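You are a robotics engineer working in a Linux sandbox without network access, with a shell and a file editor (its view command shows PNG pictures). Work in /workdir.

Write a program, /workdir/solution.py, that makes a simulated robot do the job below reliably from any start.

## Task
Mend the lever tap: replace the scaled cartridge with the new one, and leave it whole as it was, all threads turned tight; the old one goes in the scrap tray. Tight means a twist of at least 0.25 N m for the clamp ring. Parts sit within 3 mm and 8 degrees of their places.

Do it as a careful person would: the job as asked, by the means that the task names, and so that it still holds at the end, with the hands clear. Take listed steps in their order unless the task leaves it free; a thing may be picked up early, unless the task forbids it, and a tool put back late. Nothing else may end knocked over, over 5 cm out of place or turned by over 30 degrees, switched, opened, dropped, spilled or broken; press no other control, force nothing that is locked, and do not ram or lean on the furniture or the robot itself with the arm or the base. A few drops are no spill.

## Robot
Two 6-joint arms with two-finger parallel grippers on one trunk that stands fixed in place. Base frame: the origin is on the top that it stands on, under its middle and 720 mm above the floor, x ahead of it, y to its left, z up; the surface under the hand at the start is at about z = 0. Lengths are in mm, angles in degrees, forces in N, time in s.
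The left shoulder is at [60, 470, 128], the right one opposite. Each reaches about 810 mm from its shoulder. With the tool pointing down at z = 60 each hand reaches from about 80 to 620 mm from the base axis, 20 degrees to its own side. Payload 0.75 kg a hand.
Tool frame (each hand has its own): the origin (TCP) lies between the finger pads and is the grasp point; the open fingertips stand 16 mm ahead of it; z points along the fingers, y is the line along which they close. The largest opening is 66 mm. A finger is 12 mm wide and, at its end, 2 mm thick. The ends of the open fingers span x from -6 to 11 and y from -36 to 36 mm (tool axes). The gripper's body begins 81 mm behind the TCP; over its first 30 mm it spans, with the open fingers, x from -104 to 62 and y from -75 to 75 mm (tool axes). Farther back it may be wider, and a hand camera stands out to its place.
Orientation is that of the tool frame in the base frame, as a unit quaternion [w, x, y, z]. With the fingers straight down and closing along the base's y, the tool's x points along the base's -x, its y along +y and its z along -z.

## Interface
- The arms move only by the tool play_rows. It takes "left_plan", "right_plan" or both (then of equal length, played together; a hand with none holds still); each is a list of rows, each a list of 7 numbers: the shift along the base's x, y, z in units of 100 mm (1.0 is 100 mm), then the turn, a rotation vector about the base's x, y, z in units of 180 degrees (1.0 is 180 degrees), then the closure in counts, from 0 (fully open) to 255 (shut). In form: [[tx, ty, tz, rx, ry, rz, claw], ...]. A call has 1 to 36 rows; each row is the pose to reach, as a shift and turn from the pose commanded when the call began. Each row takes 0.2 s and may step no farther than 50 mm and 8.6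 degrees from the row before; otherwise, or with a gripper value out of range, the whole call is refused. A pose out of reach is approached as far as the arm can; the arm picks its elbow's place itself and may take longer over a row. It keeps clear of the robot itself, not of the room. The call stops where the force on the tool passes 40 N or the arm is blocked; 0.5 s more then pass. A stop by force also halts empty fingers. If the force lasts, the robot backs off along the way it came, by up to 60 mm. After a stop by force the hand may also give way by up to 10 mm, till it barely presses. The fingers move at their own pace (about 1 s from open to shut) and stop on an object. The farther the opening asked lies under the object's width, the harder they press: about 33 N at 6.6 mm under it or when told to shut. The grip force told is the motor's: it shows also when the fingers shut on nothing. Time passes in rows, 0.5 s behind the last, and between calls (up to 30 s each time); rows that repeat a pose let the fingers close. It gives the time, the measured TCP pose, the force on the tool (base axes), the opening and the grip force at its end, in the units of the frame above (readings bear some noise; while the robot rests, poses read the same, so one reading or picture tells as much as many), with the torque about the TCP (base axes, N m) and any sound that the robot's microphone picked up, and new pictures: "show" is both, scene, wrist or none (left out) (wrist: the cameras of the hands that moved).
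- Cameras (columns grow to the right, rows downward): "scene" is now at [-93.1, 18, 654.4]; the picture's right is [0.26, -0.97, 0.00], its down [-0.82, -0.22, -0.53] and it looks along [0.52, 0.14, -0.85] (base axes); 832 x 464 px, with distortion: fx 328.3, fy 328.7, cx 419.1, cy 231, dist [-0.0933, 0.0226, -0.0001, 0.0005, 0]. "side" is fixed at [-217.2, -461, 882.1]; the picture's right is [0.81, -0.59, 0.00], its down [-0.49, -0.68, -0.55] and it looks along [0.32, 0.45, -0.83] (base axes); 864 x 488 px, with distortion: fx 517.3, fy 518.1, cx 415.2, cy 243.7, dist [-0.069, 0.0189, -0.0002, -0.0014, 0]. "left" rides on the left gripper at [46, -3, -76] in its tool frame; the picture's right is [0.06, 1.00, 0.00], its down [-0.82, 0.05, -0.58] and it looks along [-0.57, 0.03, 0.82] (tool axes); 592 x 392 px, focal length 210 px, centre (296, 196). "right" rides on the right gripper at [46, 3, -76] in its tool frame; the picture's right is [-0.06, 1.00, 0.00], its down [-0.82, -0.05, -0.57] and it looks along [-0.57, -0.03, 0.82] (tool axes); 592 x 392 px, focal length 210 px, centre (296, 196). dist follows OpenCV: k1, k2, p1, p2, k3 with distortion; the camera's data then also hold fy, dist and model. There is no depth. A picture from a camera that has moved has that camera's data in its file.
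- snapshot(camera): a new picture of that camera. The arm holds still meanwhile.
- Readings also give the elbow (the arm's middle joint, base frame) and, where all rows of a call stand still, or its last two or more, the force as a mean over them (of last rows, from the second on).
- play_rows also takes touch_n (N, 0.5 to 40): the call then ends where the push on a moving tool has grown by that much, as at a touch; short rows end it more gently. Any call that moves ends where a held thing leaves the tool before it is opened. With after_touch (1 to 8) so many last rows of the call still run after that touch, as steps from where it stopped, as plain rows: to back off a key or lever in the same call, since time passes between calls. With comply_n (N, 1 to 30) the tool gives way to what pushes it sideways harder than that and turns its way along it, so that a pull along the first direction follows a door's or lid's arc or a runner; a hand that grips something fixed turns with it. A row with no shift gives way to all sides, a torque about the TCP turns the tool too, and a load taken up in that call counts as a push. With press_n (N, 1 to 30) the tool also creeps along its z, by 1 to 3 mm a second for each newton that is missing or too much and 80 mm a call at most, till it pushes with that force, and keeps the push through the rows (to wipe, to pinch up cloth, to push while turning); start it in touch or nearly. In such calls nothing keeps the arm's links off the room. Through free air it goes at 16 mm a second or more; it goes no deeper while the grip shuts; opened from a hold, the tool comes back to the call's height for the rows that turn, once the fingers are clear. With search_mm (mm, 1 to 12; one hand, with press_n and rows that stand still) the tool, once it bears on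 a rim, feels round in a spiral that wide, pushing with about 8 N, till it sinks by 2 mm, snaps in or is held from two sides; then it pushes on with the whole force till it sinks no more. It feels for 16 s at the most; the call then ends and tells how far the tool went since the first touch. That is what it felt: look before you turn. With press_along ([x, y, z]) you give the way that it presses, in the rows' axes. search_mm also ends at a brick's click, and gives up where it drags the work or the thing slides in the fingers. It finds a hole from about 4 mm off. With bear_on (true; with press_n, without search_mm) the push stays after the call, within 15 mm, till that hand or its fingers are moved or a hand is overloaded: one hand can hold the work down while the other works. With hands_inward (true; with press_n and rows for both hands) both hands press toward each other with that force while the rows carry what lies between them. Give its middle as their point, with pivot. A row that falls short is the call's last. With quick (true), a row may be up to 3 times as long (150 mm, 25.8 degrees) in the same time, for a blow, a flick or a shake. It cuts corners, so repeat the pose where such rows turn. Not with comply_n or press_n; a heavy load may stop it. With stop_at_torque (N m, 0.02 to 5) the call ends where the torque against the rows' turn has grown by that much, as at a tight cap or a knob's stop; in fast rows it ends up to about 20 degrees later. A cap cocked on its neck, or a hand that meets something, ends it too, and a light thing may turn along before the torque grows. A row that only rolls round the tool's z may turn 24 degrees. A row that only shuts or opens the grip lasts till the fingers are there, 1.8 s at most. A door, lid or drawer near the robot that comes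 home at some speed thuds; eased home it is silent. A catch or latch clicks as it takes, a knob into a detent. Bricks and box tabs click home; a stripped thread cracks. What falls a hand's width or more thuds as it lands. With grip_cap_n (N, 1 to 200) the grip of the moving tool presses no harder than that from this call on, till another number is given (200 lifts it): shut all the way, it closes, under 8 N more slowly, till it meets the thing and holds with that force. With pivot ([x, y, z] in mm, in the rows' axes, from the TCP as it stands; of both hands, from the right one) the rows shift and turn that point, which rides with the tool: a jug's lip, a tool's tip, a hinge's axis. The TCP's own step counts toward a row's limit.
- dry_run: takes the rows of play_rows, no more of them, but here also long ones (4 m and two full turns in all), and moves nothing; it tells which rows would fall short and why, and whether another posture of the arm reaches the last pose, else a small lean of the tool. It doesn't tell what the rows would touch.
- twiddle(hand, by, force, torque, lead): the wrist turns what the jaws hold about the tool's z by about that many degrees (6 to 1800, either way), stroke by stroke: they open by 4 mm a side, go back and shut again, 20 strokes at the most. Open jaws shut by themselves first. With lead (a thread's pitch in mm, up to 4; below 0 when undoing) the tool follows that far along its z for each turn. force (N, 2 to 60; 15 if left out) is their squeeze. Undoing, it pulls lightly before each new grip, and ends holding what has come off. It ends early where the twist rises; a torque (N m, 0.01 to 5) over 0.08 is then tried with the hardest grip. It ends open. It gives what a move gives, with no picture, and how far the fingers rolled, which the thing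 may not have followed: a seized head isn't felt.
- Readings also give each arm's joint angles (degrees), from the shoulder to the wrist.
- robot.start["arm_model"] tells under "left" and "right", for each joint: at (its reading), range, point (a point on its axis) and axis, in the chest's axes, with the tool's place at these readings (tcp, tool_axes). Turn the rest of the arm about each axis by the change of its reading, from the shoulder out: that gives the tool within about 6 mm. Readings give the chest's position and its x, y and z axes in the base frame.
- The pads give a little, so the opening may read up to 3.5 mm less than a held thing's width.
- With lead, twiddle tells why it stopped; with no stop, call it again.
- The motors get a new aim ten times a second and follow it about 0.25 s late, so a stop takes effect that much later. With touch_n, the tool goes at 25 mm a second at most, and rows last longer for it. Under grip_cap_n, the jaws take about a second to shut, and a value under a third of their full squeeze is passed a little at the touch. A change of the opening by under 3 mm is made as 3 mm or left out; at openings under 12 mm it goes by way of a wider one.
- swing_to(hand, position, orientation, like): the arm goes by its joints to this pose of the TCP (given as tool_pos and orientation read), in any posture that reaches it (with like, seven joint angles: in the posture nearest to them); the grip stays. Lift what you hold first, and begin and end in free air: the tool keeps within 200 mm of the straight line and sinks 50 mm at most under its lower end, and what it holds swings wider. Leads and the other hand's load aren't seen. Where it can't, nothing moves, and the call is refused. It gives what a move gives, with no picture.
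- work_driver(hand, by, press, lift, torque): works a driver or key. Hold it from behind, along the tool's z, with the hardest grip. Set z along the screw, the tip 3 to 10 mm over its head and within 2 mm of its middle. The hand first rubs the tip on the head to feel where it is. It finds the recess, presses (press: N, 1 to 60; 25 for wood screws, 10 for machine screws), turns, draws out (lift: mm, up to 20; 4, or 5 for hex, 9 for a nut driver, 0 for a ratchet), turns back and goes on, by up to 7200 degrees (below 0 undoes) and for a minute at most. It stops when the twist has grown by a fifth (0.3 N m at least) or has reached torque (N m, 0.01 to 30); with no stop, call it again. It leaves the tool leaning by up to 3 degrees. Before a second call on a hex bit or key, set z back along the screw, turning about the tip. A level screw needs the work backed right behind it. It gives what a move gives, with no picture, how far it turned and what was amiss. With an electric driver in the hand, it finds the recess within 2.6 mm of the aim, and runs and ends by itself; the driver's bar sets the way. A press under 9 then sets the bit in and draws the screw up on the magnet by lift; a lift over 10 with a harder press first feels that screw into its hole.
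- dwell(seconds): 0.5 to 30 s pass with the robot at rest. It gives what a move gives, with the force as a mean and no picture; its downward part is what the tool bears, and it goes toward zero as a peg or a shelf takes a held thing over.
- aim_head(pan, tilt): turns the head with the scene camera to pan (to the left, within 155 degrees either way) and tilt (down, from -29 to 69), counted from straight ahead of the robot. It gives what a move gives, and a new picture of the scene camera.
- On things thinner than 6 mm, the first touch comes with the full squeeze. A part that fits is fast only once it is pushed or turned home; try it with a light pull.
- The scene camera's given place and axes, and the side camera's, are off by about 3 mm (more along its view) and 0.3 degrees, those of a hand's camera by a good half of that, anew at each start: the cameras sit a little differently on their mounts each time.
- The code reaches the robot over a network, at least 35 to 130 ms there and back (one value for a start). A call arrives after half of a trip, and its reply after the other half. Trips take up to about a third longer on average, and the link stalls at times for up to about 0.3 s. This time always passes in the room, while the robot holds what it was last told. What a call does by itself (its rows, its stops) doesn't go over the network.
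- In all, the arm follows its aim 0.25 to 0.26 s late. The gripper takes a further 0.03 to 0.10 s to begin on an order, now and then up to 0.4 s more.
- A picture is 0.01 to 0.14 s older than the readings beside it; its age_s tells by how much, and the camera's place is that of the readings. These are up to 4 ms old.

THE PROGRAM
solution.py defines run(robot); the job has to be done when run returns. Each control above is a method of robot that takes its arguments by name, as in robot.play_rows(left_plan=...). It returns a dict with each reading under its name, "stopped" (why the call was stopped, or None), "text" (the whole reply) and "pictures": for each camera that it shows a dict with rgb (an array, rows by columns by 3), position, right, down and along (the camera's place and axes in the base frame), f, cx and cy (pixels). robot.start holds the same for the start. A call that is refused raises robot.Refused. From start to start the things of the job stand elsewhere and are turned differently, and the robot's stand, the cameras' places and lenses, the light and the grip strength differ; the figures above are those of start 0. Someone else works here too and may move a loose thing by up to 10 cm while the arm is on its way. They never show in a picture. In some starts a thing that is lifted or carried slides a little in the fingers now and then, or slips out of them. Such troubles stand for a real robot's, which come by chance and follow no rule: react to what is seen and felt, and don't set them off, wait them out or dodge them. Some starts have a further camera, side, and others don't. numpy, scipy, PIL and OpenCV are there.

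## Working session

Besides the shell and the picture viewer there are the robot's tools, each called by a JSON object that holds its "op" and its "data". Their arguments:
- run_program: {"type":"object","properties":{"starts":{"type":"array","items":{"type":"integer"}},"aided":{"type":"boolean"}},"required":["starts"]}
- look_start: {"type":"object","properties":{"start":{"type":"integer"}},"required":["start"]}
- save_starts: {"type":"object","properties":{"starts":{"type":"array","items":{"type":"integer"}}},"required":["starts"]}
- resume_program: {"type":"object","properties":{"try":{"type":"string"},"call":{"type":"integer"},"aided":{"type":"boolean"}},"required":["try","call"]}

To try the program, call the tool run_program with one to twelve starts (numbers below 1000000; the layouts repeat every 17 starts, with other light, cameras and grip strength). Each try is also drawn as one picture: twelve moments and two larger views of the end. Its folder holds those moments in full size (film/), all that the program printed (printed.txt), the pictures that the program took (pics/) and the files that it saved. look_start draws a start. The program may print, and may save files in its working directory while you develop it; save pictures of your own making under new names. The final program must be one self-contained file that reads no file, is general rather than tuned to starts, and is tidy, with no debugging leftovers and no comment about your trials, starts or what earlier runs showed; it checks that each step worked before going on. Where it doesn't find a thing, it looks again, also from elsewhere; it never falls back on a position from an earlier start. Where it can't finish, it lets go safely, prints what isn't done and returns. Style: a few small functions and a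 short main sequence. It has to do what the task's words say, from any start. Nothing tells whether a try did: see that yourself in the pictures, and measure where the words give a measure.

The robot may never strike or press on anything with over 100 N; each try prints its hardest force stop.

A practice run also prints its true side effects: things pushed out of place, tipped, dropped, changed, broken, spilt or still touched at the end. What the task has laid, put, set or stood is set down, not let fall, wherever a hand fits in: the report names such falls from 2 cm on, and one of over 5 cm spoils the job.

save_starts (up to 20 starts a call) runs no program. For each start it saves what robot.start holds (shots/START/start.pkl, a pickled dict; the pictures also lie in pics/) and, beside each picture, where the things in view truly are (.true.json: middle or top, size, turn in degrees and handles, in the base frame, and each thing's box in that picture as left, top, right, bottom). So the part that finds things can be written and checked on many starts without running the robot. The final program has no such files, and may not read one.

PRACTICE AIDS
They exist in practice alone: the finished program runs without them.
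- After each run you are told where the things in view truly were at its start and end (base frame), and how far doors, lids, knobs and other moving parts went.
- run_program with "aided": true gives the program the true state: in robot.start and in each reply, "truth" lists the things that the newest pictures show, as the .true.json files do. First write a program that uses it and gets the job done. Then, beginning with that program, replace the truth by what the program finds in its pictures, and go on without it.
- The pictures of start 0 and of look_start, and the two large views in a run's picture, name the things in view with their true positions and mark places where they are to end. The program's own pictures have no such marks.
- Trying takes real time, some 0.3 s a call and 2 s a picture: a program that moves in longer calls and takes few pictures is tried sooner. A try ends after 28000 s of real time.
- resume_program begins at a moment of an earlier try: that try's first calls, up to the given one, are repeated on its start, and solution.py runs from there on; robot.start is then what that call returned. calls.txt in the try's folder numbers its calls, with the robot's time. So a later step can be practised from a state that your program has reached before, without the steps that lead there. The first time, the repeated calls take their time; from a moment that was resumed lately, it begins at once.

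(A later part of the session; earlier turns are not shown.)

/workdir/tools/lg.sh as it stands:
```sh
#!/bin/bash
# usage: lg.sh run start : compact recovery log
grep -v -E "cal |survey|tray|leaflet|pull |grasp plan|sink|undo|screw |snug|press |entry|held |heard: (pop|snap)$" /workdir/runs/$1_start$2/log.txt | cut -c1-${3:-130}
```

```bash
cd /workdir; ls; wc -l core.py parts.py arm.py job.py devhooks.py; tools/lg.sh 035 7 200 | head -150
```

```text
__pycache__
arm.py
build.py
core.py
dev.py
devhooks.py
job.py
lib0.py
old
parts.py
pics
runs
shots
solution.py
start0
tmp
tools
  283 core.py
  203 parts.py
  217 arm.py
  905 job.py
   32 devhooks.py
 1640 total
#0 == find the tap
#3 == sight the tap with the right hand
#14 inspect handle 0.63 [1.8 0.0 -1.6] 2.78 0.00
#21 grasp handle 41.20 [0.1 0.2 -0.5 0.0 0.1 -0.1]
#24 parking handle [294.1 -258.0 18.0] 89.02 -0.00 1 18.51 again 90.00 -0.00
#27 down handle [0.9 0.2 -1.8 -0.1 -0.1 -0.2]
#30 sight handle 0.59 [294.5 -262.0 -0.5] -0.04 0.00
#30    truth [290.0, -302.0, 16.0] tilt 0 seen
#33 inspect dome cover 0.75 [0.3 -0.5 0.6] 1.81 0.00
#38 grasp dome cover 47.90 [-0.3 -0.1 -0.8 0.0 0.0 0.1]
#41 parking dome cover [28.0 -244.0 18.5] 90.00 -0.00 1 18.52 again 90.00 0.00
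#44 down dome cover [0.9 0.4 0.5 0.1 0.2 0.5]
#47 sight dome cover 0.84 [29.1 -248.0 0.8] -0.00 0.00
#47    truth [26.0, -250.0, 10.0] tilt 0 seen
#51 inspect clamp ring 0.70 [-0.1 0.5 0.1] 61.26 0.00
#117 parking clamp ring [56.0 -164.0 26.6] 90.00 0.00 1 16.20 again 90.00 0.00
#120 down clamp ring [-0.2 -1.3 1.4 -0.4 -0.1 -0.4]
#123 sight clamp ring 0.91 [55.9 -164.2 0.3] 90.69 0.00
#123    truth [53.0, -166.0, 10.0] tilt 0 seen
#123 == clear the right hand
#124 == sight the tap with the left hand
#132 == scrap the old cartridge
#135 inspect old cartridge 0.77 [0.6 0.1 -0.7] 0.27 0.00
#141 grasp old cartridge 22.70 [0.3 -0.7 -0.4 -0.1 0.0 -0.1]
#143 DROP old cartridge row 4 of 16 [177.5 42.9 197.7]
#144 TROUBLE the old cartridge slipped out of the fingers
#149 newcomers [150.0 148.0 0.0] [208.0 310.0 0.0] [252.0 10.0 0.0]
#157 sight old cartridge 0.64 [159.2 161.3 17.0] -116.72 90.00
#157    truth [139.0, 135.0, 18.0] tilt 90 seen
#161 close old cartridge 0.67 [0.1 1.3 -2.2 -0.0 0.0 -0.0]
#165 grasp old cartridge 22.50 [0.4 0.5 0.8 -0.5 -0.0 -0.0]
#169 parking old cartridge [76.7 221.3 49.1] -45.00 40.00 2 13.03 again -45.00 0.00
#172 down old cartridge [0.5 -0.3 -1.5 0.1 0.1 -0.2]
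#173 rolled [-1.5 -0.3 -0.1 0.1 0.0 -0.0] [-3.5 6.4 3.4] 23.0
#182 sight old cartridge 0.63 [71.0 225.3 1.6] 0.53 0.00
#182    truth [68.0, 231.0, 37.0] tilt 0 seen
#186 close old cartridge 0.65 [-0.0 -0.3 0.1 0.0 -0.0 0.0]
#191 grasp old cartridge 22.50 [-0.7 0.1 -0.4 0.1 -0.1 0.1]
#193 TROUBLE the old cartridge slipped out of the fingers
#197 newcomers [70.0 234.0 0.0] [210.0 310.0 0.0] [154.0 188.0 0.0] [206.0 186.0 0.0] [252.0 10.0 0.0]
#203 sight old cartridge 0.60 [67.9 225.3 0.9] 1.02 0.00
#203    truth [65.0, 231.0, 37.0] tilt 0 seen
#207 close old cartridge 0.65 [0.2 -0.0 0.8 0.0 -0.0 -0.0]
#212 grasp old cartridge 22.50 [-0.4 0.2 -0.6 -0.2 0.2 0.2]
#217 down old cartridge [-1.2 -0.7 5.8 0.1 0.3 -0.0]
#220 sight old cartridge 0.63 [190.5 242.0 6.0] -0.00 0.00
#220    truth [186.0, 248.0, 41.0] tilt 0 seen
#221 == fit the new cartridge
#225 sight new cartridge 0.86 [159.8 -239.8 1.1] 0.00 0.00
#225    truth [158.0, -242.0, 37.0] tilt 0 seen
#228 close new cartridge 0.87 [0.1 -0.4 0.5 0.0 0.0 -0.0]
#232 grasp new cartridge 22.50 [0.1 -0.5 0.8 0.4 -0.1 -0.2]
#234 DROP new cartridge row 2 of 20 [161.1 -238.3 143.2]
#235 TROUBLE the new cartridge slipped out of the fingers
#240 newcomers [212.0 310.0 0.0] [156.0 196.0 0.0] [240.0 252.0 0.0] [288.0 4.0 0.0]
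#248 sight new cartridge 0.31 [279.3 16.5 55.5] -151.30 135.00
#248    truth [157.0, -242.0, 37.0] tilt 0 NOT SEEN
#256 sight new cartridge 0.27 [244.5 -16.8 13.5] -52.45 45.00
#256    truth [157.0, -242.0, 37.0] tilt 0 NOT SEEN
#264 sight new cartridge 0.36 [218.1 -101.1 72.8] 3.83 173.16
#264    truth [157.0, -242.0, 37.0] tilt 0 NOT SEEN
#270 sight new cartridge 0.24 [182.0 -204.8 74.6] -0.55 180.00
#270    truth [157.0, -242.0, 37.0] tilt 0 NOT SEEN
#277 sight new cartridge 0.32 [139.8 -17.4 32.2] -108.69 45.00
#277    truth [157.0, -242.0, 37.0] tilt 0 NOT SEEN
#279 newcomers [212.0 310.0 0.0] [156.0 196.0 0.0] [240.0 250.0 0.0] [288.0 4.0 0.0]
#287 sight new cartridge 0.30 [277.5 -18.0 12.0] -1.87 45.00
#287    truth [157.0, -242.0, 37.0] tilt 0 NOT SEEN
#289 newcomers [212.0 310.0 0.0] [156.0 196.0 0.0] [252.0 12.0 0.0] [240.0 252.0 0.0]
#296 sight new cartridge 0.26 [188.2 309.3 21.2] -99.61 90.00
#296    truth [157.0, -242.0, 37.0] tilt 0 NOT SEEN
#302 sight new cartridge 0.38 [158.6 189.9 15.9] 64.22 45.00
#302    truth [157.0, -242.0, 37.0] tilt 0 NOT SEEN
#308 sight new cartridge 0.30 [270.6 30.4 53.1] -122.79 135.00
#308    truth [157.0, -242.0, 37.0] tilt 0 NOT SEEN
#315 sight new cartridge 0.27 [222.2 303.5 21.1] -76.68 90.00
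#315    truth [157.0, -242.0, 37.0] tilt 0 NOT SEEN
#322 sight new cartridge 0.29 [242.8 -27.1 10.3] -47.67 45.00
#322    truth [157.0, -242.0, 37.0] tilt 0 NOT SEEN
#330 sight new cartridge 0.26 [73.5 15.0 55.3] -111.29 135.00
#330    truth [157.0, -242.0, 37.0] tilt 0 NOT SEEN
#332 newcomers [212.0 310.0 0.0] [156.0 194.0 0.0] [252.0 12.0 0.0] [240.0 252.0 0.0]
#339 sight new cartridge 0.26 [188.3 309.7 23.0] -99.08 90.00
#339    truth [157.0, -242.0, 37.0] tilt 0 NOT SEEN
#345 sight new cartridge 0.35 [158.5 189.1 15.1] 68.55 45.00
#345    truth [157.0, -242.0, 37.0] tilt 0 NOT SEEN
#351 sight new cartridge 0.31 [270.3 30.2 53.4] -123.10 135.00
#351    truth [157.0, -242.0, 37.0] tilt 0 NOT SEEN
#357 sight new cartridge 0.28 [224.1 304.3 20.3] -78.06 90.00
#357    truth [157.0, -242.0, 37.0] tilt 0 NOT SEEN
#357 TROUBLE the new cartridge is not to be found within reach
#364 inspect new cartridge 0.36 [-0.7 -2.9 -2.0] 1.43 0.00
#367 inspect new cartridge 0.40 [0.2 -2.6 17.4] 1.38 6.45
#370 newcomers [214.0 310.0 0.0] [156.0 196.0 0.0] [240.0 252.0 0.0] [288.0 2.0 0.0]
#378 sight new cartridge 0.32 [314.9 -18.5 72.8] -1.97 180.00
#378    truth [157.0, -242.0, 37.0] tilt 0 NOT SEEN
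#386 sight new cartridge 0.29 [270.4 -47.2 55.8] 131.86 135.00
#386    truth [157.0, -242.0, 37.0] tilt 0 NOT SEEN
#392 sight new cartridge 0.26 [197.6 -142.0 55.1] 99.89 135.00
#392    truth [157.0, -242.0, 37.0] tilt 0 NOT SEEN
#398 sight new cartridge 0.23 [191.6 -175.9 54.6] 92.77 135.00
#398    truth [157.0, -242.0, 37.0] tilt 0 NOT SEEN
#404 sight new cartridge 0.27 [140.8 -14.4 29.2] -109.35 45.00
#404    truth [157.0, -242.0, 37.0] tilt 0 NOT SEEN
#406 newcomers [212.0 310.0 0.0] [156.0 196.0 0.0] [240.0 252.0 0.0] [288.0 4.0 0.0]
#414 sight new cartridge 0.32 [315.2 -16.3 75.9] 1.08 180.00
#414    truth [157.0, -242.0, 37.0] tilt 0 NOT SEEN
#416 newcomers [212.0 310.0 0.0] [156.0 194.0 0.0] [252.0 10.0 0.0] [240.0 252.0 0.0]
#423 sight new cartridge 0.28 [183.6 301.7 58.1] -14.18 135.00
#423    truth [157.0, -242.0, 37.0] tilt 0 NOT SEEN
#429 sight new cartridge 0.37 [166.0 217.1 64.0] -117.87 143.82
#429    truth [157.0, -242.0, 37.0] tilt 0 NOT SEEN
#437 sight new cartridge 0.26 [246.7 3.7 10.7] 38.86 45.00
#437    truth [157.0, -242.0, 37.0] tilt 0 NOT SEEN
#444 sight new cartridge 0.25 [226.6 234.6 59.7] -141.52 135.00
#444    truth [157.0, -242.0, 37.0] tilt 0 NOT SEEN
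#452 sight new cartridge 0.31 [243.0 -26.5 10.0] -49.40 45.00
#452    truth [157.0, -242.0, 37.0] tilt 0 NOT SEEN
#460 sight new cartridge 0.25 [75.2 12.6 56.4] -114.68 135.00
#460    truth [157.0, -242.0, 37.0] tilt 0 NOT SEEN
#462 newcomers [176.0 312.0 0.0] [156.0 196.0 0.0] [252.0 10.0 0.0] [240.0 252.0 0.0]
#468 sight new cartridge 0.27 [160.4 294.1 58.5] -3.89 135.00
#468    truth [157.0, -242.0, 37.0] tilt 0 NOT SEEN
#474 sight new cartridge 0.38 [158.1 190.2 16.6] 62.56 45.00
#474    truth [157.0, -242.0, 37.0] tilt 0 NOT SEEN
#482 sight new cartridge 0.31 [269.9 29.5 55.0] -125.56 135.00
#482    truth [157.0, -242.0, 37.0] tilt 0 NOT SEEN
#489 sight new cartridge 0.33 [228.8 239.5 57.7] -141.10 135.00
#489    truth [157.0, -242.0, 37.0] tilt 0 NOT SEEN
#489 TROUBLE the new cartridge is not to be found within reach
#496 inspect new cartridge 0.39 [-0.7 -2.7 -1.8] 1.52 0.00
#498 inspect new cartridge 0.45 [-0.5 -4.9 16.6] 1.58 3.99
#500 newcomers [212.0 310.0 0.0] [156.0 194.0 0.0] [240.0 252.0 0.0] [288.0 4.0 0.0]
#508 sight new cartridge 0.33 [283.5 -13.5 68.9] 4.76 175.14
#508    truth [157.0, -242.0, 37.0] tilt 0 NOT SEEN
#515 sight new cartridge 0.32 [254.7 -61.2 49.3] 109.40 144.83
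#515    truth [157.0, -242.0, 37.0] tilt 0 NOT SEEN
#521 sight new cartridge 0.25 [197.6 -141.7 55.0] 101.02 135.00
#521    truth [157.0, -242.0, 37.0] tilt 0 NOT SEEN
#527 sight new cartridge 0.20 [194.8 -178.4 55.8] 102.95 135.00
#527    truth [157.0, -242.0, 37.0] tilt 0 NOT SEEN
#533 sight new cartridge 0.27 [127.6 37.6 31.9] -78.52 84.15
#533    truth [157.0, -242.0, 37.0] tilt 0 NOT SEEN
#535 newcomers [212.0 310.0 0.0] [156.0 194.0 0.0] [240.0 252.0 0.0] [288.0 4.0 0.0]
#543 sight new cartridge 0.32 [279.1 15.1 54.9] -154.06 135.00
#543    truth [157.0, -242.0, 37.0] tilt 0 NOT SEEN
#545 newcomers [212.0 310.0 0.0] [156.0 194.0 0.0] [252.0 12.0 0.0] [240.0 250.0 0.0]
#552 sight new cartridge 0.27 [233.3 294.7 16.1] -145.75 45.00
#552    truth [157.0, -242.0, 37.0] tilt 0 NOT SEEN
#558 sight new cartridge 0.36 [160.8 189.2 13.5] 54.97 28.96
```

```bash
cd /workdir; cat job.py
```

```text
from arm import *

# ---------------------------------------------------------------- finding things

SEEN = 0.5      # the likeness from which a thing counts as found
TABLE = grid(np.arange(-140, 480, 2), np.arange(-640, 640, 2))


def search(views, edges, around, radius, poses):
    """The best of some poses of a thing, shifted to within radius of a place, as (likeness, pose)."""
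    count = int(radius / 37) + 1
    steps = np.linspace(-radius, radius, 2 * count + 1)[1::2]
    guesses = [pose.moved(around + offset) for offset in grid(steps, steps).reshape(-1, 3) for pose in poses]
    found = scan(views[0], edges, guesses, radius / count, max(2, views[0].pose.at[2] / 200))
    return best_of(locate(views, edges, pose, [2, 2, 0.5, 0.01, 0.01, 4], Pose(pose.at)) for _, pose in found[:4])


def turned_within(limit, step):
    return [Pose(ORIGIN).turned(yaw) for yaw in range(-limit, limit + 1, step)]


def blue_patch(view):
    """Where the new cartridge's blue body shows on the table, or None."""
    red, green, blue = np.moveaxis(view.colours(view.project(TABLE + 18 * UP)), -1, 0)
    is_blue = (blue - green > 0.2 * blue + 5) & (blue - red > 0.4 * blue + 5)
    area = cv2.GaussianBlur(4 * cv2.boxFilter(is_blue.astype(np.float32), -1, (19, 19), normalize=False), (0, 0), 3)
    return Pose(TABLE.reshape(-1, 3)[area.argmax()]) if area.max() > 40 else None


def from_above(view, height=0.0):
    """The logarithms of the colours over TABLE."""
    return np.log(cv2.GaussianBlur(view.colours(view.project(TABLE + height * UP)), (0, 0), 1.0).clip(1))


def bare_table(view):
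    """For each point of TABLE, how far it is from anything but bare table (mm)."""
    colours = from_above(view)
    red, green, blue = np.moveaxis(colours, -1, 0)
    usual = np.median(colours[green - red > 0.05], axis=0)
    bare = ((green - red > 0.5 * (usual[1] - usual[0])) & (np.abs(green - blue - usual[1] + usual[2]) < 0.2)
            & (green > usual[1] - 0.9))
    return 2 * cv2.distanceTransform(cv2.medianBlur(bare.astype(np.uint8), 5), cv2.DIST_L2, 5)


def newcomers(before, after, known):
    """The places where something has appeared between two pictures, the plainest first.

    known lists the corners of things that do not count.
    """
    change = from_above(after, 15).clip(3) - from_above(before, 15).clip(3)
    change = np.linalg.norm(change - np.median(change, axis=(0, 1)), axis=-1).clip(0, 0.6)
    change *= np.where(bare_table(before) > 0, 1, 0.4) * (bare_table(after) < 6)
    free, eye = np.ones(change.shape, np.uint8), after.pose.at
    for corners in known:
        shadow = eye + (corners - eye) * (eye[2] - 15) / (eye[2] - corners[:, 2:])
        cv2.fillConvexPoly(free, cv2.convexHull(np.int32((shadow - TABLE[0, 0])[:, 1::-1] / 2)), 0)
    change = cv2.GaussianBlur(change * cv2.erode(free, np.ones((7, 7))), (0, 0), 6)
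    peaks = (change == cv2.dilate(change, np.ones((35, 35)))) & (change > 0.06)
    return TABLE[peaks][np.argsort(-change[peaks])]


# ---------------------------------------------------------------- room for the hand

def hand_points(opening):
    """Points on the outside of fingers, rail, motor, camera and wrist, in the tool's frame."""
    fingers = [[x, opening / 2 + y, 16 - up] for up in (0, 20, 42, 65) for x in (-1 - 0.16 * up, 9 + 0.31 * up)
               for y in np.linspace(0, 3 + 0.55 * up, 2 + up // 20)]
    body = [[x, y, -69] for x in (-25, 0, 25) for y in (0, 22, 44, 63, 82)] + [[62, 0, -65], [62, 15, -65]]
    body += [[x, y, -81] for x, y in ((-104, 0), (-104, 25), (-95, 38), (-85, 50), (-65, 25), (-80, 0), (-50, 10))]
    body += [[x, 35, z] for x in (-35, 35) for z in (-140, -200, -260)]
    half = np.array(fingers + body, float)
    return np.vstack([half, half * [1, -1, 1]])


def bar(a, b, radius, top):
    """An upright bar with round ends at a and b. Like every obstacle it tells how far points are from it."""
    a, way = np.array(a[:2]), np.subtract(b[:2], a[:2])

    def gaps(points):
        share = np.clip((points[..., :2] - a) @ way / (way @ way + 1e-9), 0, 1)
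        aside, above = apart(points[..., :2], a + share[..., None] * way) - radius, points[..., 2] - top
        return np.where(above > 0, np.hypot(aside.clip(0), above), aside)
    return gaps


def tent(leaflet):
    """The folded leaflet as an obstacle."""
    def gaps(points):
        x, y, z = np.moveaxis(leaflet.inverse() @ points, -1, 0)
        return np.max([np.abs(y) - 220, 0.44 * z - 0.9 * x - 3, 0.19 * z + 0.98 * x - 185], axis=0)
    return gaps


def bars(place, shape):
    return [bar(place @ [*a, 0], place @ [*b, 0], radius, top) for a, b, radius, top in shape] if place else []


def clearance(points, obstacles):
    """The least distance of points (last but one axis) from obstacles."""
    return np.min([gaps(points).min(-1) for gaps in obstacles], axis=0)


# Shapes that are made of bars: the ends (x, y), radius and top of each.
TAP_SHAPE = [((0, 0), (0, 0), 28, 155), ((0, -20), (0, -100), 13, 83), ((0, -100), (0, -184), 13, 98),
             ((-35, -60), (-35, 60), 30, 22), ((35, -60), (35, 60), 30, 22),
             ((50, 0), (115, -45), 18, 55), ((50, 0), (115, 45), 18, 55)]
LEAFLET_CORNERS = np.array([[x, y, z] for x, z in ((0, 0), (130, 265), (180, 0)) for y in (-210, 210)], float)
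TRAY_SHAPE = [((x, -63), (x, 63), 3, 27) for x in (-48, 48)] + [((-48, y), (48, y), 3, 27) for y in (-63, 63)]
TRUNK_SHAPE = [((0, 0), (0, 0), 22, 700), ((0, 0), (0, 0), 50, 60)]
FOOT_SHAPE = [((0, 0), (0, 0), 116, 60), ((0, 0), (0, 0), 75, 170)]
TRUNK_BERTH = 135.0     # from this far off the hand clears the trunk however it is turned
CRUISE = 195.0          # at this height the fingers clear the tap
LEANS = (-50, 40)       # how far the hand may lean before its camera or its motor meets the table


def raised(arm, pose, floor):
    """The pose at a height where the hand and its load clear the tap, or as near to it as the arm gets."""
    hanging = -(arm.held @ arm.part.hull @ pose.axes[2]).min() if arm.part else 0
    heights = np.arange(max(pose.at[2], CRUISE, STEM_TOP + hanging), floor, -5)
    return next(filter(arm.reaches, map(pose.level, heights)), pose.level(floor))


def off_trunk(at):
    return at * np.r_[[max(1, TRUNK_BERTH / apart(at, ORIGIN))] * 2, 1]


def route(arm, goal):
    """The way to a pose: up, over everything and round the trunk, and down."""
    start = arm.pose()
    first, last = (np.r_[pose.at, arm.yaw(pose.axes), lean_of(pose.axes)] for pose in (start, goal))
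    if apart(first, last) < 30 and np.abs(last - first)[3:].max() < 15:
        return [pose.level(max(first[2], last[2])) for pose in (start, goal)] + [goal]
    first[2], last[2] = max(first[2], CRUISE), max(last[2], CRUISE)
    between = [raised(arm, Pose(off_trunk(step[:3]), upright(step[3], np.clip(step[4], -20, 20))), 165)
               for step in np.linspace(first, last, 7)]
    return [raised(arm, start, start.at[2]), *between, raised(arm, goal, goal.at[2]), goal]


def travel(arm, goal, within=2.0):
    if not arm.move(*route(arm, goal), pace=30 if arm.part else 35, swing=7):
        raise Trouble(f"the {arm.side} hand met something on its way")
    arm.settle(goal, within)


def rest(*arms):
    for arm in arms:
        if apart(arm.pose().at, arm.home.at) > 10:
            travel(arm, arm.home, 6)


def carrying(arm, at, yaw):
    """The tool's pose, turned by yaw, at which what it holds stands upright at a place."""
    return Pose(at).turned(yaw - yaw_of(arm.hold.tool.axes)) @ arm.hold.tool


def laying(arm, yaw):
    """The tool's poses for putting what it holds on the origin, from first touch on, and the part's pose then.

    From a rough hold the part is left as it hangs, else upright. Where the hand cannot lean far
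    enough for that, the part is rolled over its lowest edge, turning between the pads, till it tips.
    """
    if arm.hold.rough:
        place = Pose(ORIGIN, upright(yaw, lean_of(arm.pose().axes))) @ arm.held
        place = place.moved(-np.r_[(place @ arm.part.spine[0])[:2], (place @ arm.part.hull)[:, 2].min()])
        return [place @ arm.hold.tool], place
    tool = carrying(arm, ORIGIN, yaw)
    place, at, excess = tool @ arm.held, tool @ PADS, lean_of(tool.axes) - np.clip(lean_of(tool.axes), *LEANS)
    hull, back, count, path = place @ arm.part.hull - at, -excess * tool.axes[:, 1], int(abs(excess) / 6), [at]
    for _ in range(count):
        tipped = hull @ turn(back / count).T
        lowest = tipped[:, 2].argmin()
        at, hull = (at + hull[lowest]) * [1, 1, 0] - tipped[lowest], tipped
        path = [at, *path] if path[0][2] > 15 else [at]
    return [Pose(at, turn(back) @ tool.axes) @ Pose(-PADS) for at in path], place


def levelled_holds(part, place):
    """The holds for which the hand can lean far enough, each with the fingers' closing line made level."""
    for hold in part.holds():
        tool = place @ hold.tool
        twist, lean = abs(tool.axes[2, 1]), lean_of(tool.axes)
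        if twist < 0.6 and LEANS[0] - 4 < lean < LEANS[1] + 4:
            tool = Pose(tool @ PADS, upright(yaw_of(tool.axes), lean)) @ Pose(-PADS)
            yield Hold(place.inverse() @ tool, hold.width, hold.rough or twist > 0.2)


def next_hold(part, place, hold):
    """The tool's pose in a part's frame for taking it up again, after it was laid down from a hold."""
    if not hold.rough:
        return part.grasp(ORIGIN, 90 if part.lever else yaw_of(hold.tool.axes))
    tools = [other.tool for other in levelled_holds(part, place) if not other.rough] or [hold.tool]
    return min(tools, key=lambda tool: abs(lean_of(tool.axes)) + 0.2 * abs(abs(yaw_of(tool.axes)) - 90))


def awkwardness(arm, pose):
    """By how many degrees the hand is turned from where the arm has it best; that is sideways if it leans."""
    return abs(abs(arm.yaw(pose.axes) - arm.easy_yaw) - 90 * (abs(lean_of(pose.axes)) > 30))


class Job:
    """What is known of the table, and where the hands have room on it."""

    def __init__(self, robot):
        self.rig = Rig(robot)
        self.left, self.right = Arm(self.rig, "left", lean=-15.0), Arm(self.rig, "right", lean=0.0)
        self.handle, self.dome, self.ring, self.old, self.new = self.parts = tap_parts()
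        self.overview = self.bare = self.leaflet = self.tray = None
        self.failed_grasps, self.used_spots = [], []

    def loose_shapes(self, but):
        return [bar(*part.pose @ part.spine, part.radius + 1, (part.pose @ part.hull)[:, 2].max())
                for part in self.parts if part.pose and part is not but]

    def obstacles(self, arm, but):
        things = [(arm.tap, TAP_SHAPE), (self.tray, TRAY_SHAPE), (Pose(ORIGIN), TRUNK_SHAPE),
                  (Pose(self.left.shoulder), FOOT_SHAPE), (Pose(self.right.shoulder), FOOT_SHAPE)]
        return sum((bars(*thing) for thing in things), self.loose_shapes(but) + [tent(self.leaflet)] * bool(self.leaflet))

    def ground(self, arm, at):
        """The height of whatever lies under a place: the tap's plate, the tray or the table."""
        on = lambda thing, x, y: thing and np.all(np.abs(thing.inverse() @ at)[:2] < [x, y])
        return PLATE_TOP if on(arm.tap, 60, 80) else TRAY_FLOOR if on(self.tray, 50, 65) else 0.0

    def in_tray(self, arm, part):
        return self.ground(arm, (part.pose @ part.spine).mean(0)) == TRAY_FLOOR

    def effort(self, arm, part, hold):
        """How awkward a hold is for the arm, and how far it is from the one for fitting the part."""
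        goal = part.pose @ hold.tool
        effort = 0.03 * abs(arm.yaw(goal.axes) - arm.easy_yaw)
        effort += 25 * sum(np.abs(goal.to(failed)).max() < 18 for failed in self.failed_grasps)
        if hold.rough:
            return effort + 65 + 0.15 * abs(lean_of(goal.axes))
        lean, spin = abs(lean_of(hold.tool.axes)), wrap(yaw_of(hold.tool.axes) - 90, 180 if part.upset else 360)
        return effort + 0.3 * lean + 8 * (lean > 1) + 30 * abs(hold.tool.axes[2, 1]) + 0.1 * abs(spin) * (part.lever > 0)

    def best_hold(self, arm, part):
        """The hold on a loose part that is easiest and leaves room round the hand; or None."""
        holds, ranked = list(levelled_holds(part, part.pose)), []
        hands = np.array([part.pose @ hold.tool @ hand_points(hold.width + 20) for hold in holds])
        for hold, room in zip(holds, clearance(hands, self.obstacles(arm, part))):
            if room > -8:
                ranked.append((min(room, 20, 3 * room - 12) - self.effort(arm, part, hold), hold))
        for merit, hold in sorted(ranked, key=lambda entry: -entry[0]):
            goal = part.pose @ hold.tool
            if arm.reaches(goal) and arm.can_follow(route(arm, goal), FULL_OPENING):
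                note('grasp plan', part.name, yaw_of(goal.axes), lean_of(goal.axes), 'hold', yaw_of(hold.tool.axes), lean_of(hold.tool.axes), hold.width, hold.rough, merit, 'room', clearance(goal @ hand_points(hold.width + 20), self.obstacles(arm, part)))  # DEV
                return hold
        return None

    def free_spots(self, arm, user, tools, place):
        """The best shifts over bare table for the held part at a place and the hand at some poses, by merit."""
        cells = np.argwhere((self.bare[::7, ::7] > 35) & (apart(TABLE[::7, ::7], arm.shoulder) < 530)) * 7
        spots, spine = TABLE[tuple(cells.T)], place @ line(*arm.part.spine, 3) * [1, 1, 0]
        bare = np.min([np.roll(self.bare, (-at[:2] / 2).astype(int), (0, 1))[tuple(cells.T)] for at in spine], 0)
        points = [tool @ hand_points(FULL_OPENING) for tool in tools] + [arc(24, 0, count=8) + at for at in spine]
        room = clearance(spots[:, None] + np.unique(np.vstack(points).round(), axis=0), self.obstacles(arm, arm.part))
        room = np.minimum(room, 0.6 * (bare - 25))
        effort = 0.02 * apart(spots, arm.tap.at) + 0.2 * (np.abs(apart(spots, user.shoulder) - 310) - 110).clip(0)
        effort += 0.06 * (240 - apart(spots, ORIGIN)).clip(0) + 5 * sum(apart(spots, at) < 40 for at in self.used_spots)
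        merit = room.clip(max=24) - effort - 100 * (room < 5)
        return [(merit[k], spots[k]) for k in np.argsort(-merit)[:8] if room[k] >= 5]

    def parking(self, arm, user):
        """How to lay what an arm holds on the table so that the arm user can take it up: (path, place)."""
        part, rough, ranked = arm.part, arm.hold.rough, []
        later = next_hold(part, laying(arm, 0)[1], arm.hold)
        askew = wrap(yaw_of(arm.hold.tool.axes) - 90, 45) if part.lever and not rough else 0
        for turned in np.arange(-135, 181, 45) + askew:
            path, place = laying(arm, arm.easy_yaw + turned)
            effort = 0.06 * (awkwardness(arm, path[0]) + awkwardness(user, place @ later))
            ranked += [(merit - effort, [tool.moved(spot) for tool in path], place.moved(spot))
                       for merit, spot in self.free_spots(arm, user, [path[0], path[-1], place @ later], place)]
        for merit, path, place in sorted(ranked, key=lambda entry: -entry[0]):
< truncated lines 275-534 >
..., helper, *job.parking(helper, arm))
    rest(helper)
    return find(job, arm, part)


def stand_up(job, arm, part):
    """Move a loose part till it stands where the hand can take it as it is fitted; gives that hold."""
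    for _ in range(5):
        hold = fetch(job, arm, part)
        if not hold:
            return None
        askew = part.lever and abs(wrap(yaw_of(hold.tool.axes) - 90)) > 45
        if not (hold.rough or askew or abs(lean_of(hold.tool.axes)) > 3):
            return hold
        take(job, arm, part, hold)
        park(job, arm)
    raise Trouble(f"there is no way to take the {part.name} straight")


def pick_up(job, arm, part):
    hold = stand_up(job, arm, part)
    if hold:
        take(job, arm, part, hold)


def set_down(job, arm, path, place):
    """Lower what is held till it touches, lay it along a path to a place, let go, and see that it stays."""
    part, first, rough = arm.part, path[0], arm.hold.rough
    travel(arm, first.moved((18 + 30 * rough) * UP))
    for _ in range(6 if rough else 3):
        arm.move(first.moved(-10 * UP), pace=2, touch_n=6)
        if arm.pose().at[2] < first.at[2] + 10:
            break
    else:
        raise Trouble(f"something is in the way of the {part.name}")
    note('down', part.name, first.to(arm.pose()))  # DEV
    if path[1:]:
        shift = arm.pose().at - first.at - UP
        arm.follow([pose.moved(shift) for pose in path[:1] * 3 + path], grip_cap_n=7)
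        note('rolled', path[-1].to(arm.pose()), arm.read('ft_force'), arm.read('opening'))  # DEV
    arm.grip(arm.hold.width + 20)
    part.pose, part.upset = place, rough or abs(lean_of(first.axes)) > 20
    arm.rise(part.height - part.tips + 14, pace=8)
    if not part.upset and not sight(job, arm, [arm.look()], part, place.at):
        part.pose, part.upset = place, True
        fetch(job, arm, part)


def park(job, arm):
    """Leave what is held on the table."""
    patch = job.new.pose and not job.new.upset and blue_patch(job.rig.look("scene"))
    if patch and apart(patch.at, job.new.pose.at) > 25:
        job.new.pose = patch
    set_down(job, arm, *job.parking(arm, arm))


def perched(arm, part, place):
    return tilt_of(place.axes) > 3 or place.at[2] > seated(arm, part).at[2] + 12


def draw_off(arm, part, place):
    """Take hold of a part on the tap and pull it straight up till it is clear."""
    low = part.period == 60 and perched(arm, part, place)
    goal = part.grasp(place.at - 5 * low * UP, tap_yaw(arm), arm.lean)
    grasp(arm, part, place, Hold(place.inverse() @ goal, part.width + 3 * low, low))
    start, height = arm.pose(), arm.tap.at[2] + clear_height(part) + 6 - place.at[2]
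    arm.move(start.moved(height * UP), pace=5)
    for _ in range(5):
        note('pull', part.name, arm.pose().at - start.at, arm.read('opening'), arm.read('ft_force'))  # DEV
        if arm.pose().at[2] > start.at[2] + height - 18:
            return
        if not arm.move(arm.pose().moved(np.r_[0.1 * arm.read("ft_force")[:2], 4]), pace=2):
            break
    arm.grip(part.width + 20)
    raise Trouble(f"the {part.name} does not come off")


def clear_height(part):
    """The height of a part's foot at which it may be carried over the tap."""
    return 10 + (RIM if part.height > 50 else STEM_TOP)


def wiggle(arm, radius):
    """Feel for a hole in a spiral, keeping the push."""
    start, shares = arm.pose(), np.arange(1, 33) / 32
    steps = (radius * np.minimum(1, 1.15 * shares))[:, None] * heading(4 * 360 * shares)
    arm.follow([start.moved(step) for step in [*steps, steps[-1] / 2, ORIGIN]])


def sink(arm, goal):
    """Lower the hand to a pose with a light push, wiggling where it sticks; True if it got there."""
    depth, told, radius = goal.at[2], None, 1.0
    while radius < 3.6:
        before = arm.pose().at[2]
        aim = max(before - 5.5, depth - 3)
        arm.move(goal.level(aim) if told is None else arm.pose().moved((aim - told) * UP), pace=2)
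        told, now = aim, arm.pose().at[2]
        stuck = now > before - 1.2
        note('sink', now - depth, told - depth, arm.pose().at - arm.tap.at, arm.read('ft_force'))  # DEV
        if now < depth + (2.2 if stuck else 0.7):
            break
        if stuck:
            wiggle(arm, radius)
            radius += 0.8
    arm.rise(arm.pose().at[2] - told - 1.5)
    return arm.pose().at[2] < depth + 2.7


def insert(arm, depth):
    """Carry what is held to the tap and lower it till its foot is at depth."""
    part = arm.part

    def tool(height, aside=ORIGIN):
        place = arm.tap.moved(height * UP + aside)
        return place @ arm.hold.tool if part.lever else carrying(arm, place.at, tap_yaw(arm))

    travel(arm, tool(clear_height(part) + 6))
    for aside in (ORIGIN, ORIGIN, *arc(1.2, 0, count=4)[[0, 2, 1, 3]]):
        if see_held(arm) > 22:
            raise Trouble(f"the {part.name} has tipped in the fingers")
        arm.settle(tool(clear_height(part)), 1.5)
        arm.settle(tool(part.entry + 7, aside), 0.8, pace=6)
        arm.settle(tool(part.entry + 3.5, aside), 0.45, pace=2)
        note('entry', part.name, tool(part.entry + 3.5).to(arm.pose()))  # DEV
        if sink(arm, tool(depth, aside)):
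            return
        arm.move(tool(clear_height(part)), pace=4)
    raise Trouble(f"the {part.name} does not go in")


def let_go(arm, part):
    """Open the fingers and draw them straight up from a part in the tap."""
    arm.grip(part.width + 20)
    arm.move(arm.pose().level(hover(arm, part).at[2]), pace=8)


def put_on(job, arm, part, depth):
    """Get a part down to depth on the tap, wherever it now is; gives its pose there."""
    pose = inspect(arm, part)
    for _ in range(3):
        if pose and pose.at[2] < arm.tap.at[2] + depth + 4.5 and tilt_of(pose.axes) < 5:
            return pose
        if pose:
            draw_off(arm, part, pose)
        else:
            pick_up(job, arm, part)
        job.rig.sounds = ""
        insert(arm, depth)
        let_go(arm, part)
        pose = inspect(arm, part)
    raise Trouble(f"the {part.name} does not sit straight")


def aim_at(arm, part, pose):
    """Take the tap's axis from a part that is seated in it."""
    if abs(pose.at[2] - seated(arm, part).at[2]) < 4.5 and tilt_of(pose.axes) < 1:
        arm.tap = Pose([*pose.at[:2], arm.tap.at[2]], arm.tap.axes)


# ---------------------------------------------------------------- the clamp ring

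STROKE, STROKE_LEAD = 120.0, 0.5    # the turn of one stroke, and how far it moves the ring
THREAD_START = 100.5                # the height of the ring's foot as it rests on the thread
TIGHT = 0.55                        # N m as the wrist reads it, its own friction included


def regrip(arm, ring, place, middle):
    """Open, turn to about middle and take the ring by its flats; gives the hand's turn."""
    middle += yaw_of(arm.tap.axes)
    yaw = middle + wrap(yaw_of(place.axes) - middle, 60)
    for higher in (0.8, 2.5, 0.8):
        goal = ring.grasp(place.at + higher * UP, yaw)
        arm.grip(58)
        arm.move(goal.level(max(goal.at[2] + 1, arm.pose().at[2] - 8)), goal, pace=8, swing=20, quick=True)
        arm.settle(goal, 1.4, pace=4)
        if abs(arm.grip(0) - ring.width) < 1.8:
            return yaw
        note('regrip missed', arm.read('opening'), goal.to(arm.pose()))  # DEV
    ring.on_tap = arm.read("opening") > ring.width - 6
    raise Trouble("the fingers missed the clamp ring's flats")


def unscrew_ring(job):
    """Turn the ring back stroke by stroke till a light pull lifts it, and leave it on the table."""
    arm, ring = job.right, job.ring
    place = inspect(arm, ring)
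    if not place or perched(arm, ring, place):
        return pull_off(job, ring)
    aim_at(arm, ring, place)
    for _ in range(16):
        yaw = regrip(arm, ring, place, -45)
        hold = Hold(Pose((arm.pose().at - place.at) * UP, DOWN), ring.width)
        end = Pose(arm.pose().at + STROKE_LEAD * UP, upright(yaw + STROKE))
        arm.move(end, end.moved(6 * UP), pace=3, swing=14, quick=True)
        place = place.moved(STROKE_LEAD * UP)
        note('undo', end.at - arm.tap.at, end.to(arm.pose()), arm.read('opening'), arm.read('ft_force'))  # DEV
        if arm.read("ft_force")[2] > -10 and arm.rise(5) and arm.pose().at[2] > end.at[2] + 4.5:
            arm.part, arm.hold = ring, hold
            arm.move(carrying(arm, arm.tap.at + clear_height(ring) * UP, yaw + STROKE), pace=5)
            return park(job, arm)
    raise Trouble("the clamp ring does not come off")


def snug(arm):
    """Turn on by small steps till the twist shows that the ring is tight."""
    for _ in range(7):
        arm.follow([arm.pose().turned(-0.8)])
        note('snug', arm.read('torque'), yaw_of(arm.pose().axes))  # DEV
        if arm.read("torque")[2] > TIGHT:
            return True
    return False


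def turn_tight(arm, ring):
    """Screw the ring on from the start of its thread; gives how far it is then short of its seat."""
    short = THREAD_START - ring.seat
    for _ in range(14):
        start = arm.pose()
        end = Pose(start.at - STROKE_LEAD * UP, upright(yaw_of(start.axes) - STROKE))
        stopped = not arm.move(end, swing=8.0 if short > 1.5 * STROKE_LEAD else 2.0, stop_at_torque=0.4)
        tight = stopped and snug(arm)
        yaw = yaw_of(arm.pose().axes)
        short -= STROKE_LEAD * wrap(yaw_of(start.axes) - yaw) / STROKE
        note('screw', short, arm.pose().at - arm.tap.at, yaw, arm.read('torque'), arm.read('opening'))  # DEV
        if tight:
            return short
        regrip(arm, ring, Pose(seated(arm, ring).at + max(short, 0) * UP).turned(yaw), 75)
    raise Trouble("the clamp ring does not get tight")


def screw_ring(job):
    arm, ring = job.right, job.ring
    if ring.on_tap:
        unscrew_ring(job)
    pick_up(job, arm, ring)
    insert(arm, THREAD_START)
    short = turn_tight(arm, ring)
    let_go(arm, ring)
    pose = inspect(arm, ring)
    if short > 1.5 or not pose or pose.at[2] > seated(arm, ring).at[2] + 3:
        raise Trouble("the clamp ring is not screwed down")
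    aim_at(arm, ring, pose)


# ---------------------------------------------------------------- the other steps

def pull_off(job, part):
    """Pull a part off the tap, and leave it standing on the table."""
    arm = job.right
    place = inspect(arm, part)
    if place:
        aim_at(arm, part, place)
        draw_off(arm, part, place)
        park(job, arm)
    if part.upset or not place:
        stand_up(job, arm, part)


def over_tray(job, arm):
    """Bring the hand over the scrap tray and see that it is still there."""
    for _ in range(4):
        before = job.tray
        if before:
            travel(arm, Pose(before.at, upright(arm.easy_yaw)).moved([0, 10, 0]).level(180), 4)
            score, job.tray = locate([arm.look()], tray_edges, before, [4, 4, 0.5, 0.01, 0.01, 3])
            note('tray below', score, before.to(job.tray))  # DEV
            if score > 0.45:
                return
        rest(arm)
        if find_tray(job, job.rig.look("scene")) and before and apart(before.at, job.tray.at) < 12:
            return
    raise Trouble("the scrap tray is not to be seen")


def scrap_old(job):
    """Lift the old cartridge out and stand it in the scrap tray."""
    arm, old = job.left, job.old
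    place = inspect(arm, old)
    if place:
        draw_off(arm, old, place)
    else:
        pick_up(job, arm, old)
    if arm.part:
        over_tray(job, arm)
        tool = carrying(arm, job.tray.level(TRAY_FLOOR).at, arm.easy_yaw)
        set_down(job, arm, [tool], Pose(tool @ arm.held.at))
    if not job.in_tray(arm, old):
        raise Trouble("the old cartridge is not in the scrap tray")
    rest(arm)


def fit_cartridge(job):
    aim_at(job.right, job.new, put_on(job, job.right, job.new, job.new.seat))


def press_home(job, arm, part, pose):
    """Press on a part with the fingertips till it snaps in."""
    arm.grip(part.press_width)
    arm.settle(Pose(pose.at + (part.top + 20) * UP + 4 * heading(tap_yaw(arm)), upright(tap_yaw(arm))), 0.8)
    pushed, free = 10, arm.rise(-10)
    while free and "snap" not in job.rig.sounds and pushed < 70:
        pushed, free = pushed + 3, arm.rise(-3, pace=1.5)
        note('press', pushed, arm.pose().at - pose.at, arm.read('ft_force'), job.rig.sounds)  # DEV
    arm.move(arm.pose().moved((pushed * free + 12) * UP), pace=5)


def push_on(job, part):
    """Put the dome cover or the handle back on."""
    arm = job.right
    press_home(job, arm, part, put_on(job, arm, part, part.seat + 1))
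    pose = inspect(arm, part)
    if "snap" not in job.rig.sounds or not pose:
        raise Trouble(f"the {part.name} did not snap in")
    aim_at(arm, part, pose)


def back_off(job):
    """Put down whatever the hands hold, and lift them clear."""
    for arm in (job.left, job.right):
        with suppress(Trouble):
            if arm.part:
                park(job, arm)
        with suppress(Trouble):
            for _ in range(3):
                if arm.part:
                    arm.move(arm.pose().level(15), pace=5, touch_n=8)
        with suppress(Trouble):
            arm.grip(FULL_OPENING)
            if arm.pose().at[2] < 170:
                arm.move(raised(arm, arm.pose(), arm.pose().at[2]), pace=8)
            rest(arm)


def attempt(job, step):
    """Do a step, beginning it anew where something goes wrong; gives the last trouble, or None."""
    for _ in range(4):
        try:
            step()
            return None
        except Trouble as trouble:
            failure = trouble
            note('TROUBLE', trouble)  # DEV
            job.rig.look("scene")  # DEV
            back_off(job)
    return failure


def run(robot):
    job = Job(robot)
    steps = [
        ("find the tap", lambda: survey(job)),
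        ("sight the tap with the right hand", lambda: calibrate(job.right, [(arc(19.4, 147.5, -60, 240), ANY)], 195)),
        ("pull the handle off", lambda: pull_off(job, job.handle)),
        ("pull the dome cover off", lambda: pull_off(job, job.dome)),
        ("unscrew the clamp ring", lambda: unscrew_ring(job)),
        ("clear the right hand", lambda: rest(job.right)),
        ("sight the tap with the left hand", lambda: calibrate(job.left, rim_edges(None), 176)),
        ("scrap the old cartridge", lambda: scrap_old(job)),
        ("fit the new cartridge", lambda: fit_cartridge(job)),
        ("screw the clamp ring tight", lambda: screw_ring(job)),
        ("press the dome cover on", lambda: push_on(job, job.dome)),
        ("press the handle on", lambda: push_on(job, job.handle)),
    ]
    for done, (name, step) in enumerate(steps):
        mark(job, name)  # DEV
        trouble = attempt(job, step)
        if trouble:
            print(f"Stopped: {trouble}. Not done: {', '.join(name for name, _ in steps[done:])}.")
            break
    else:
        print("The tap is mended.")
    attempt(job, lambda: rest(job.left, job.right))
```

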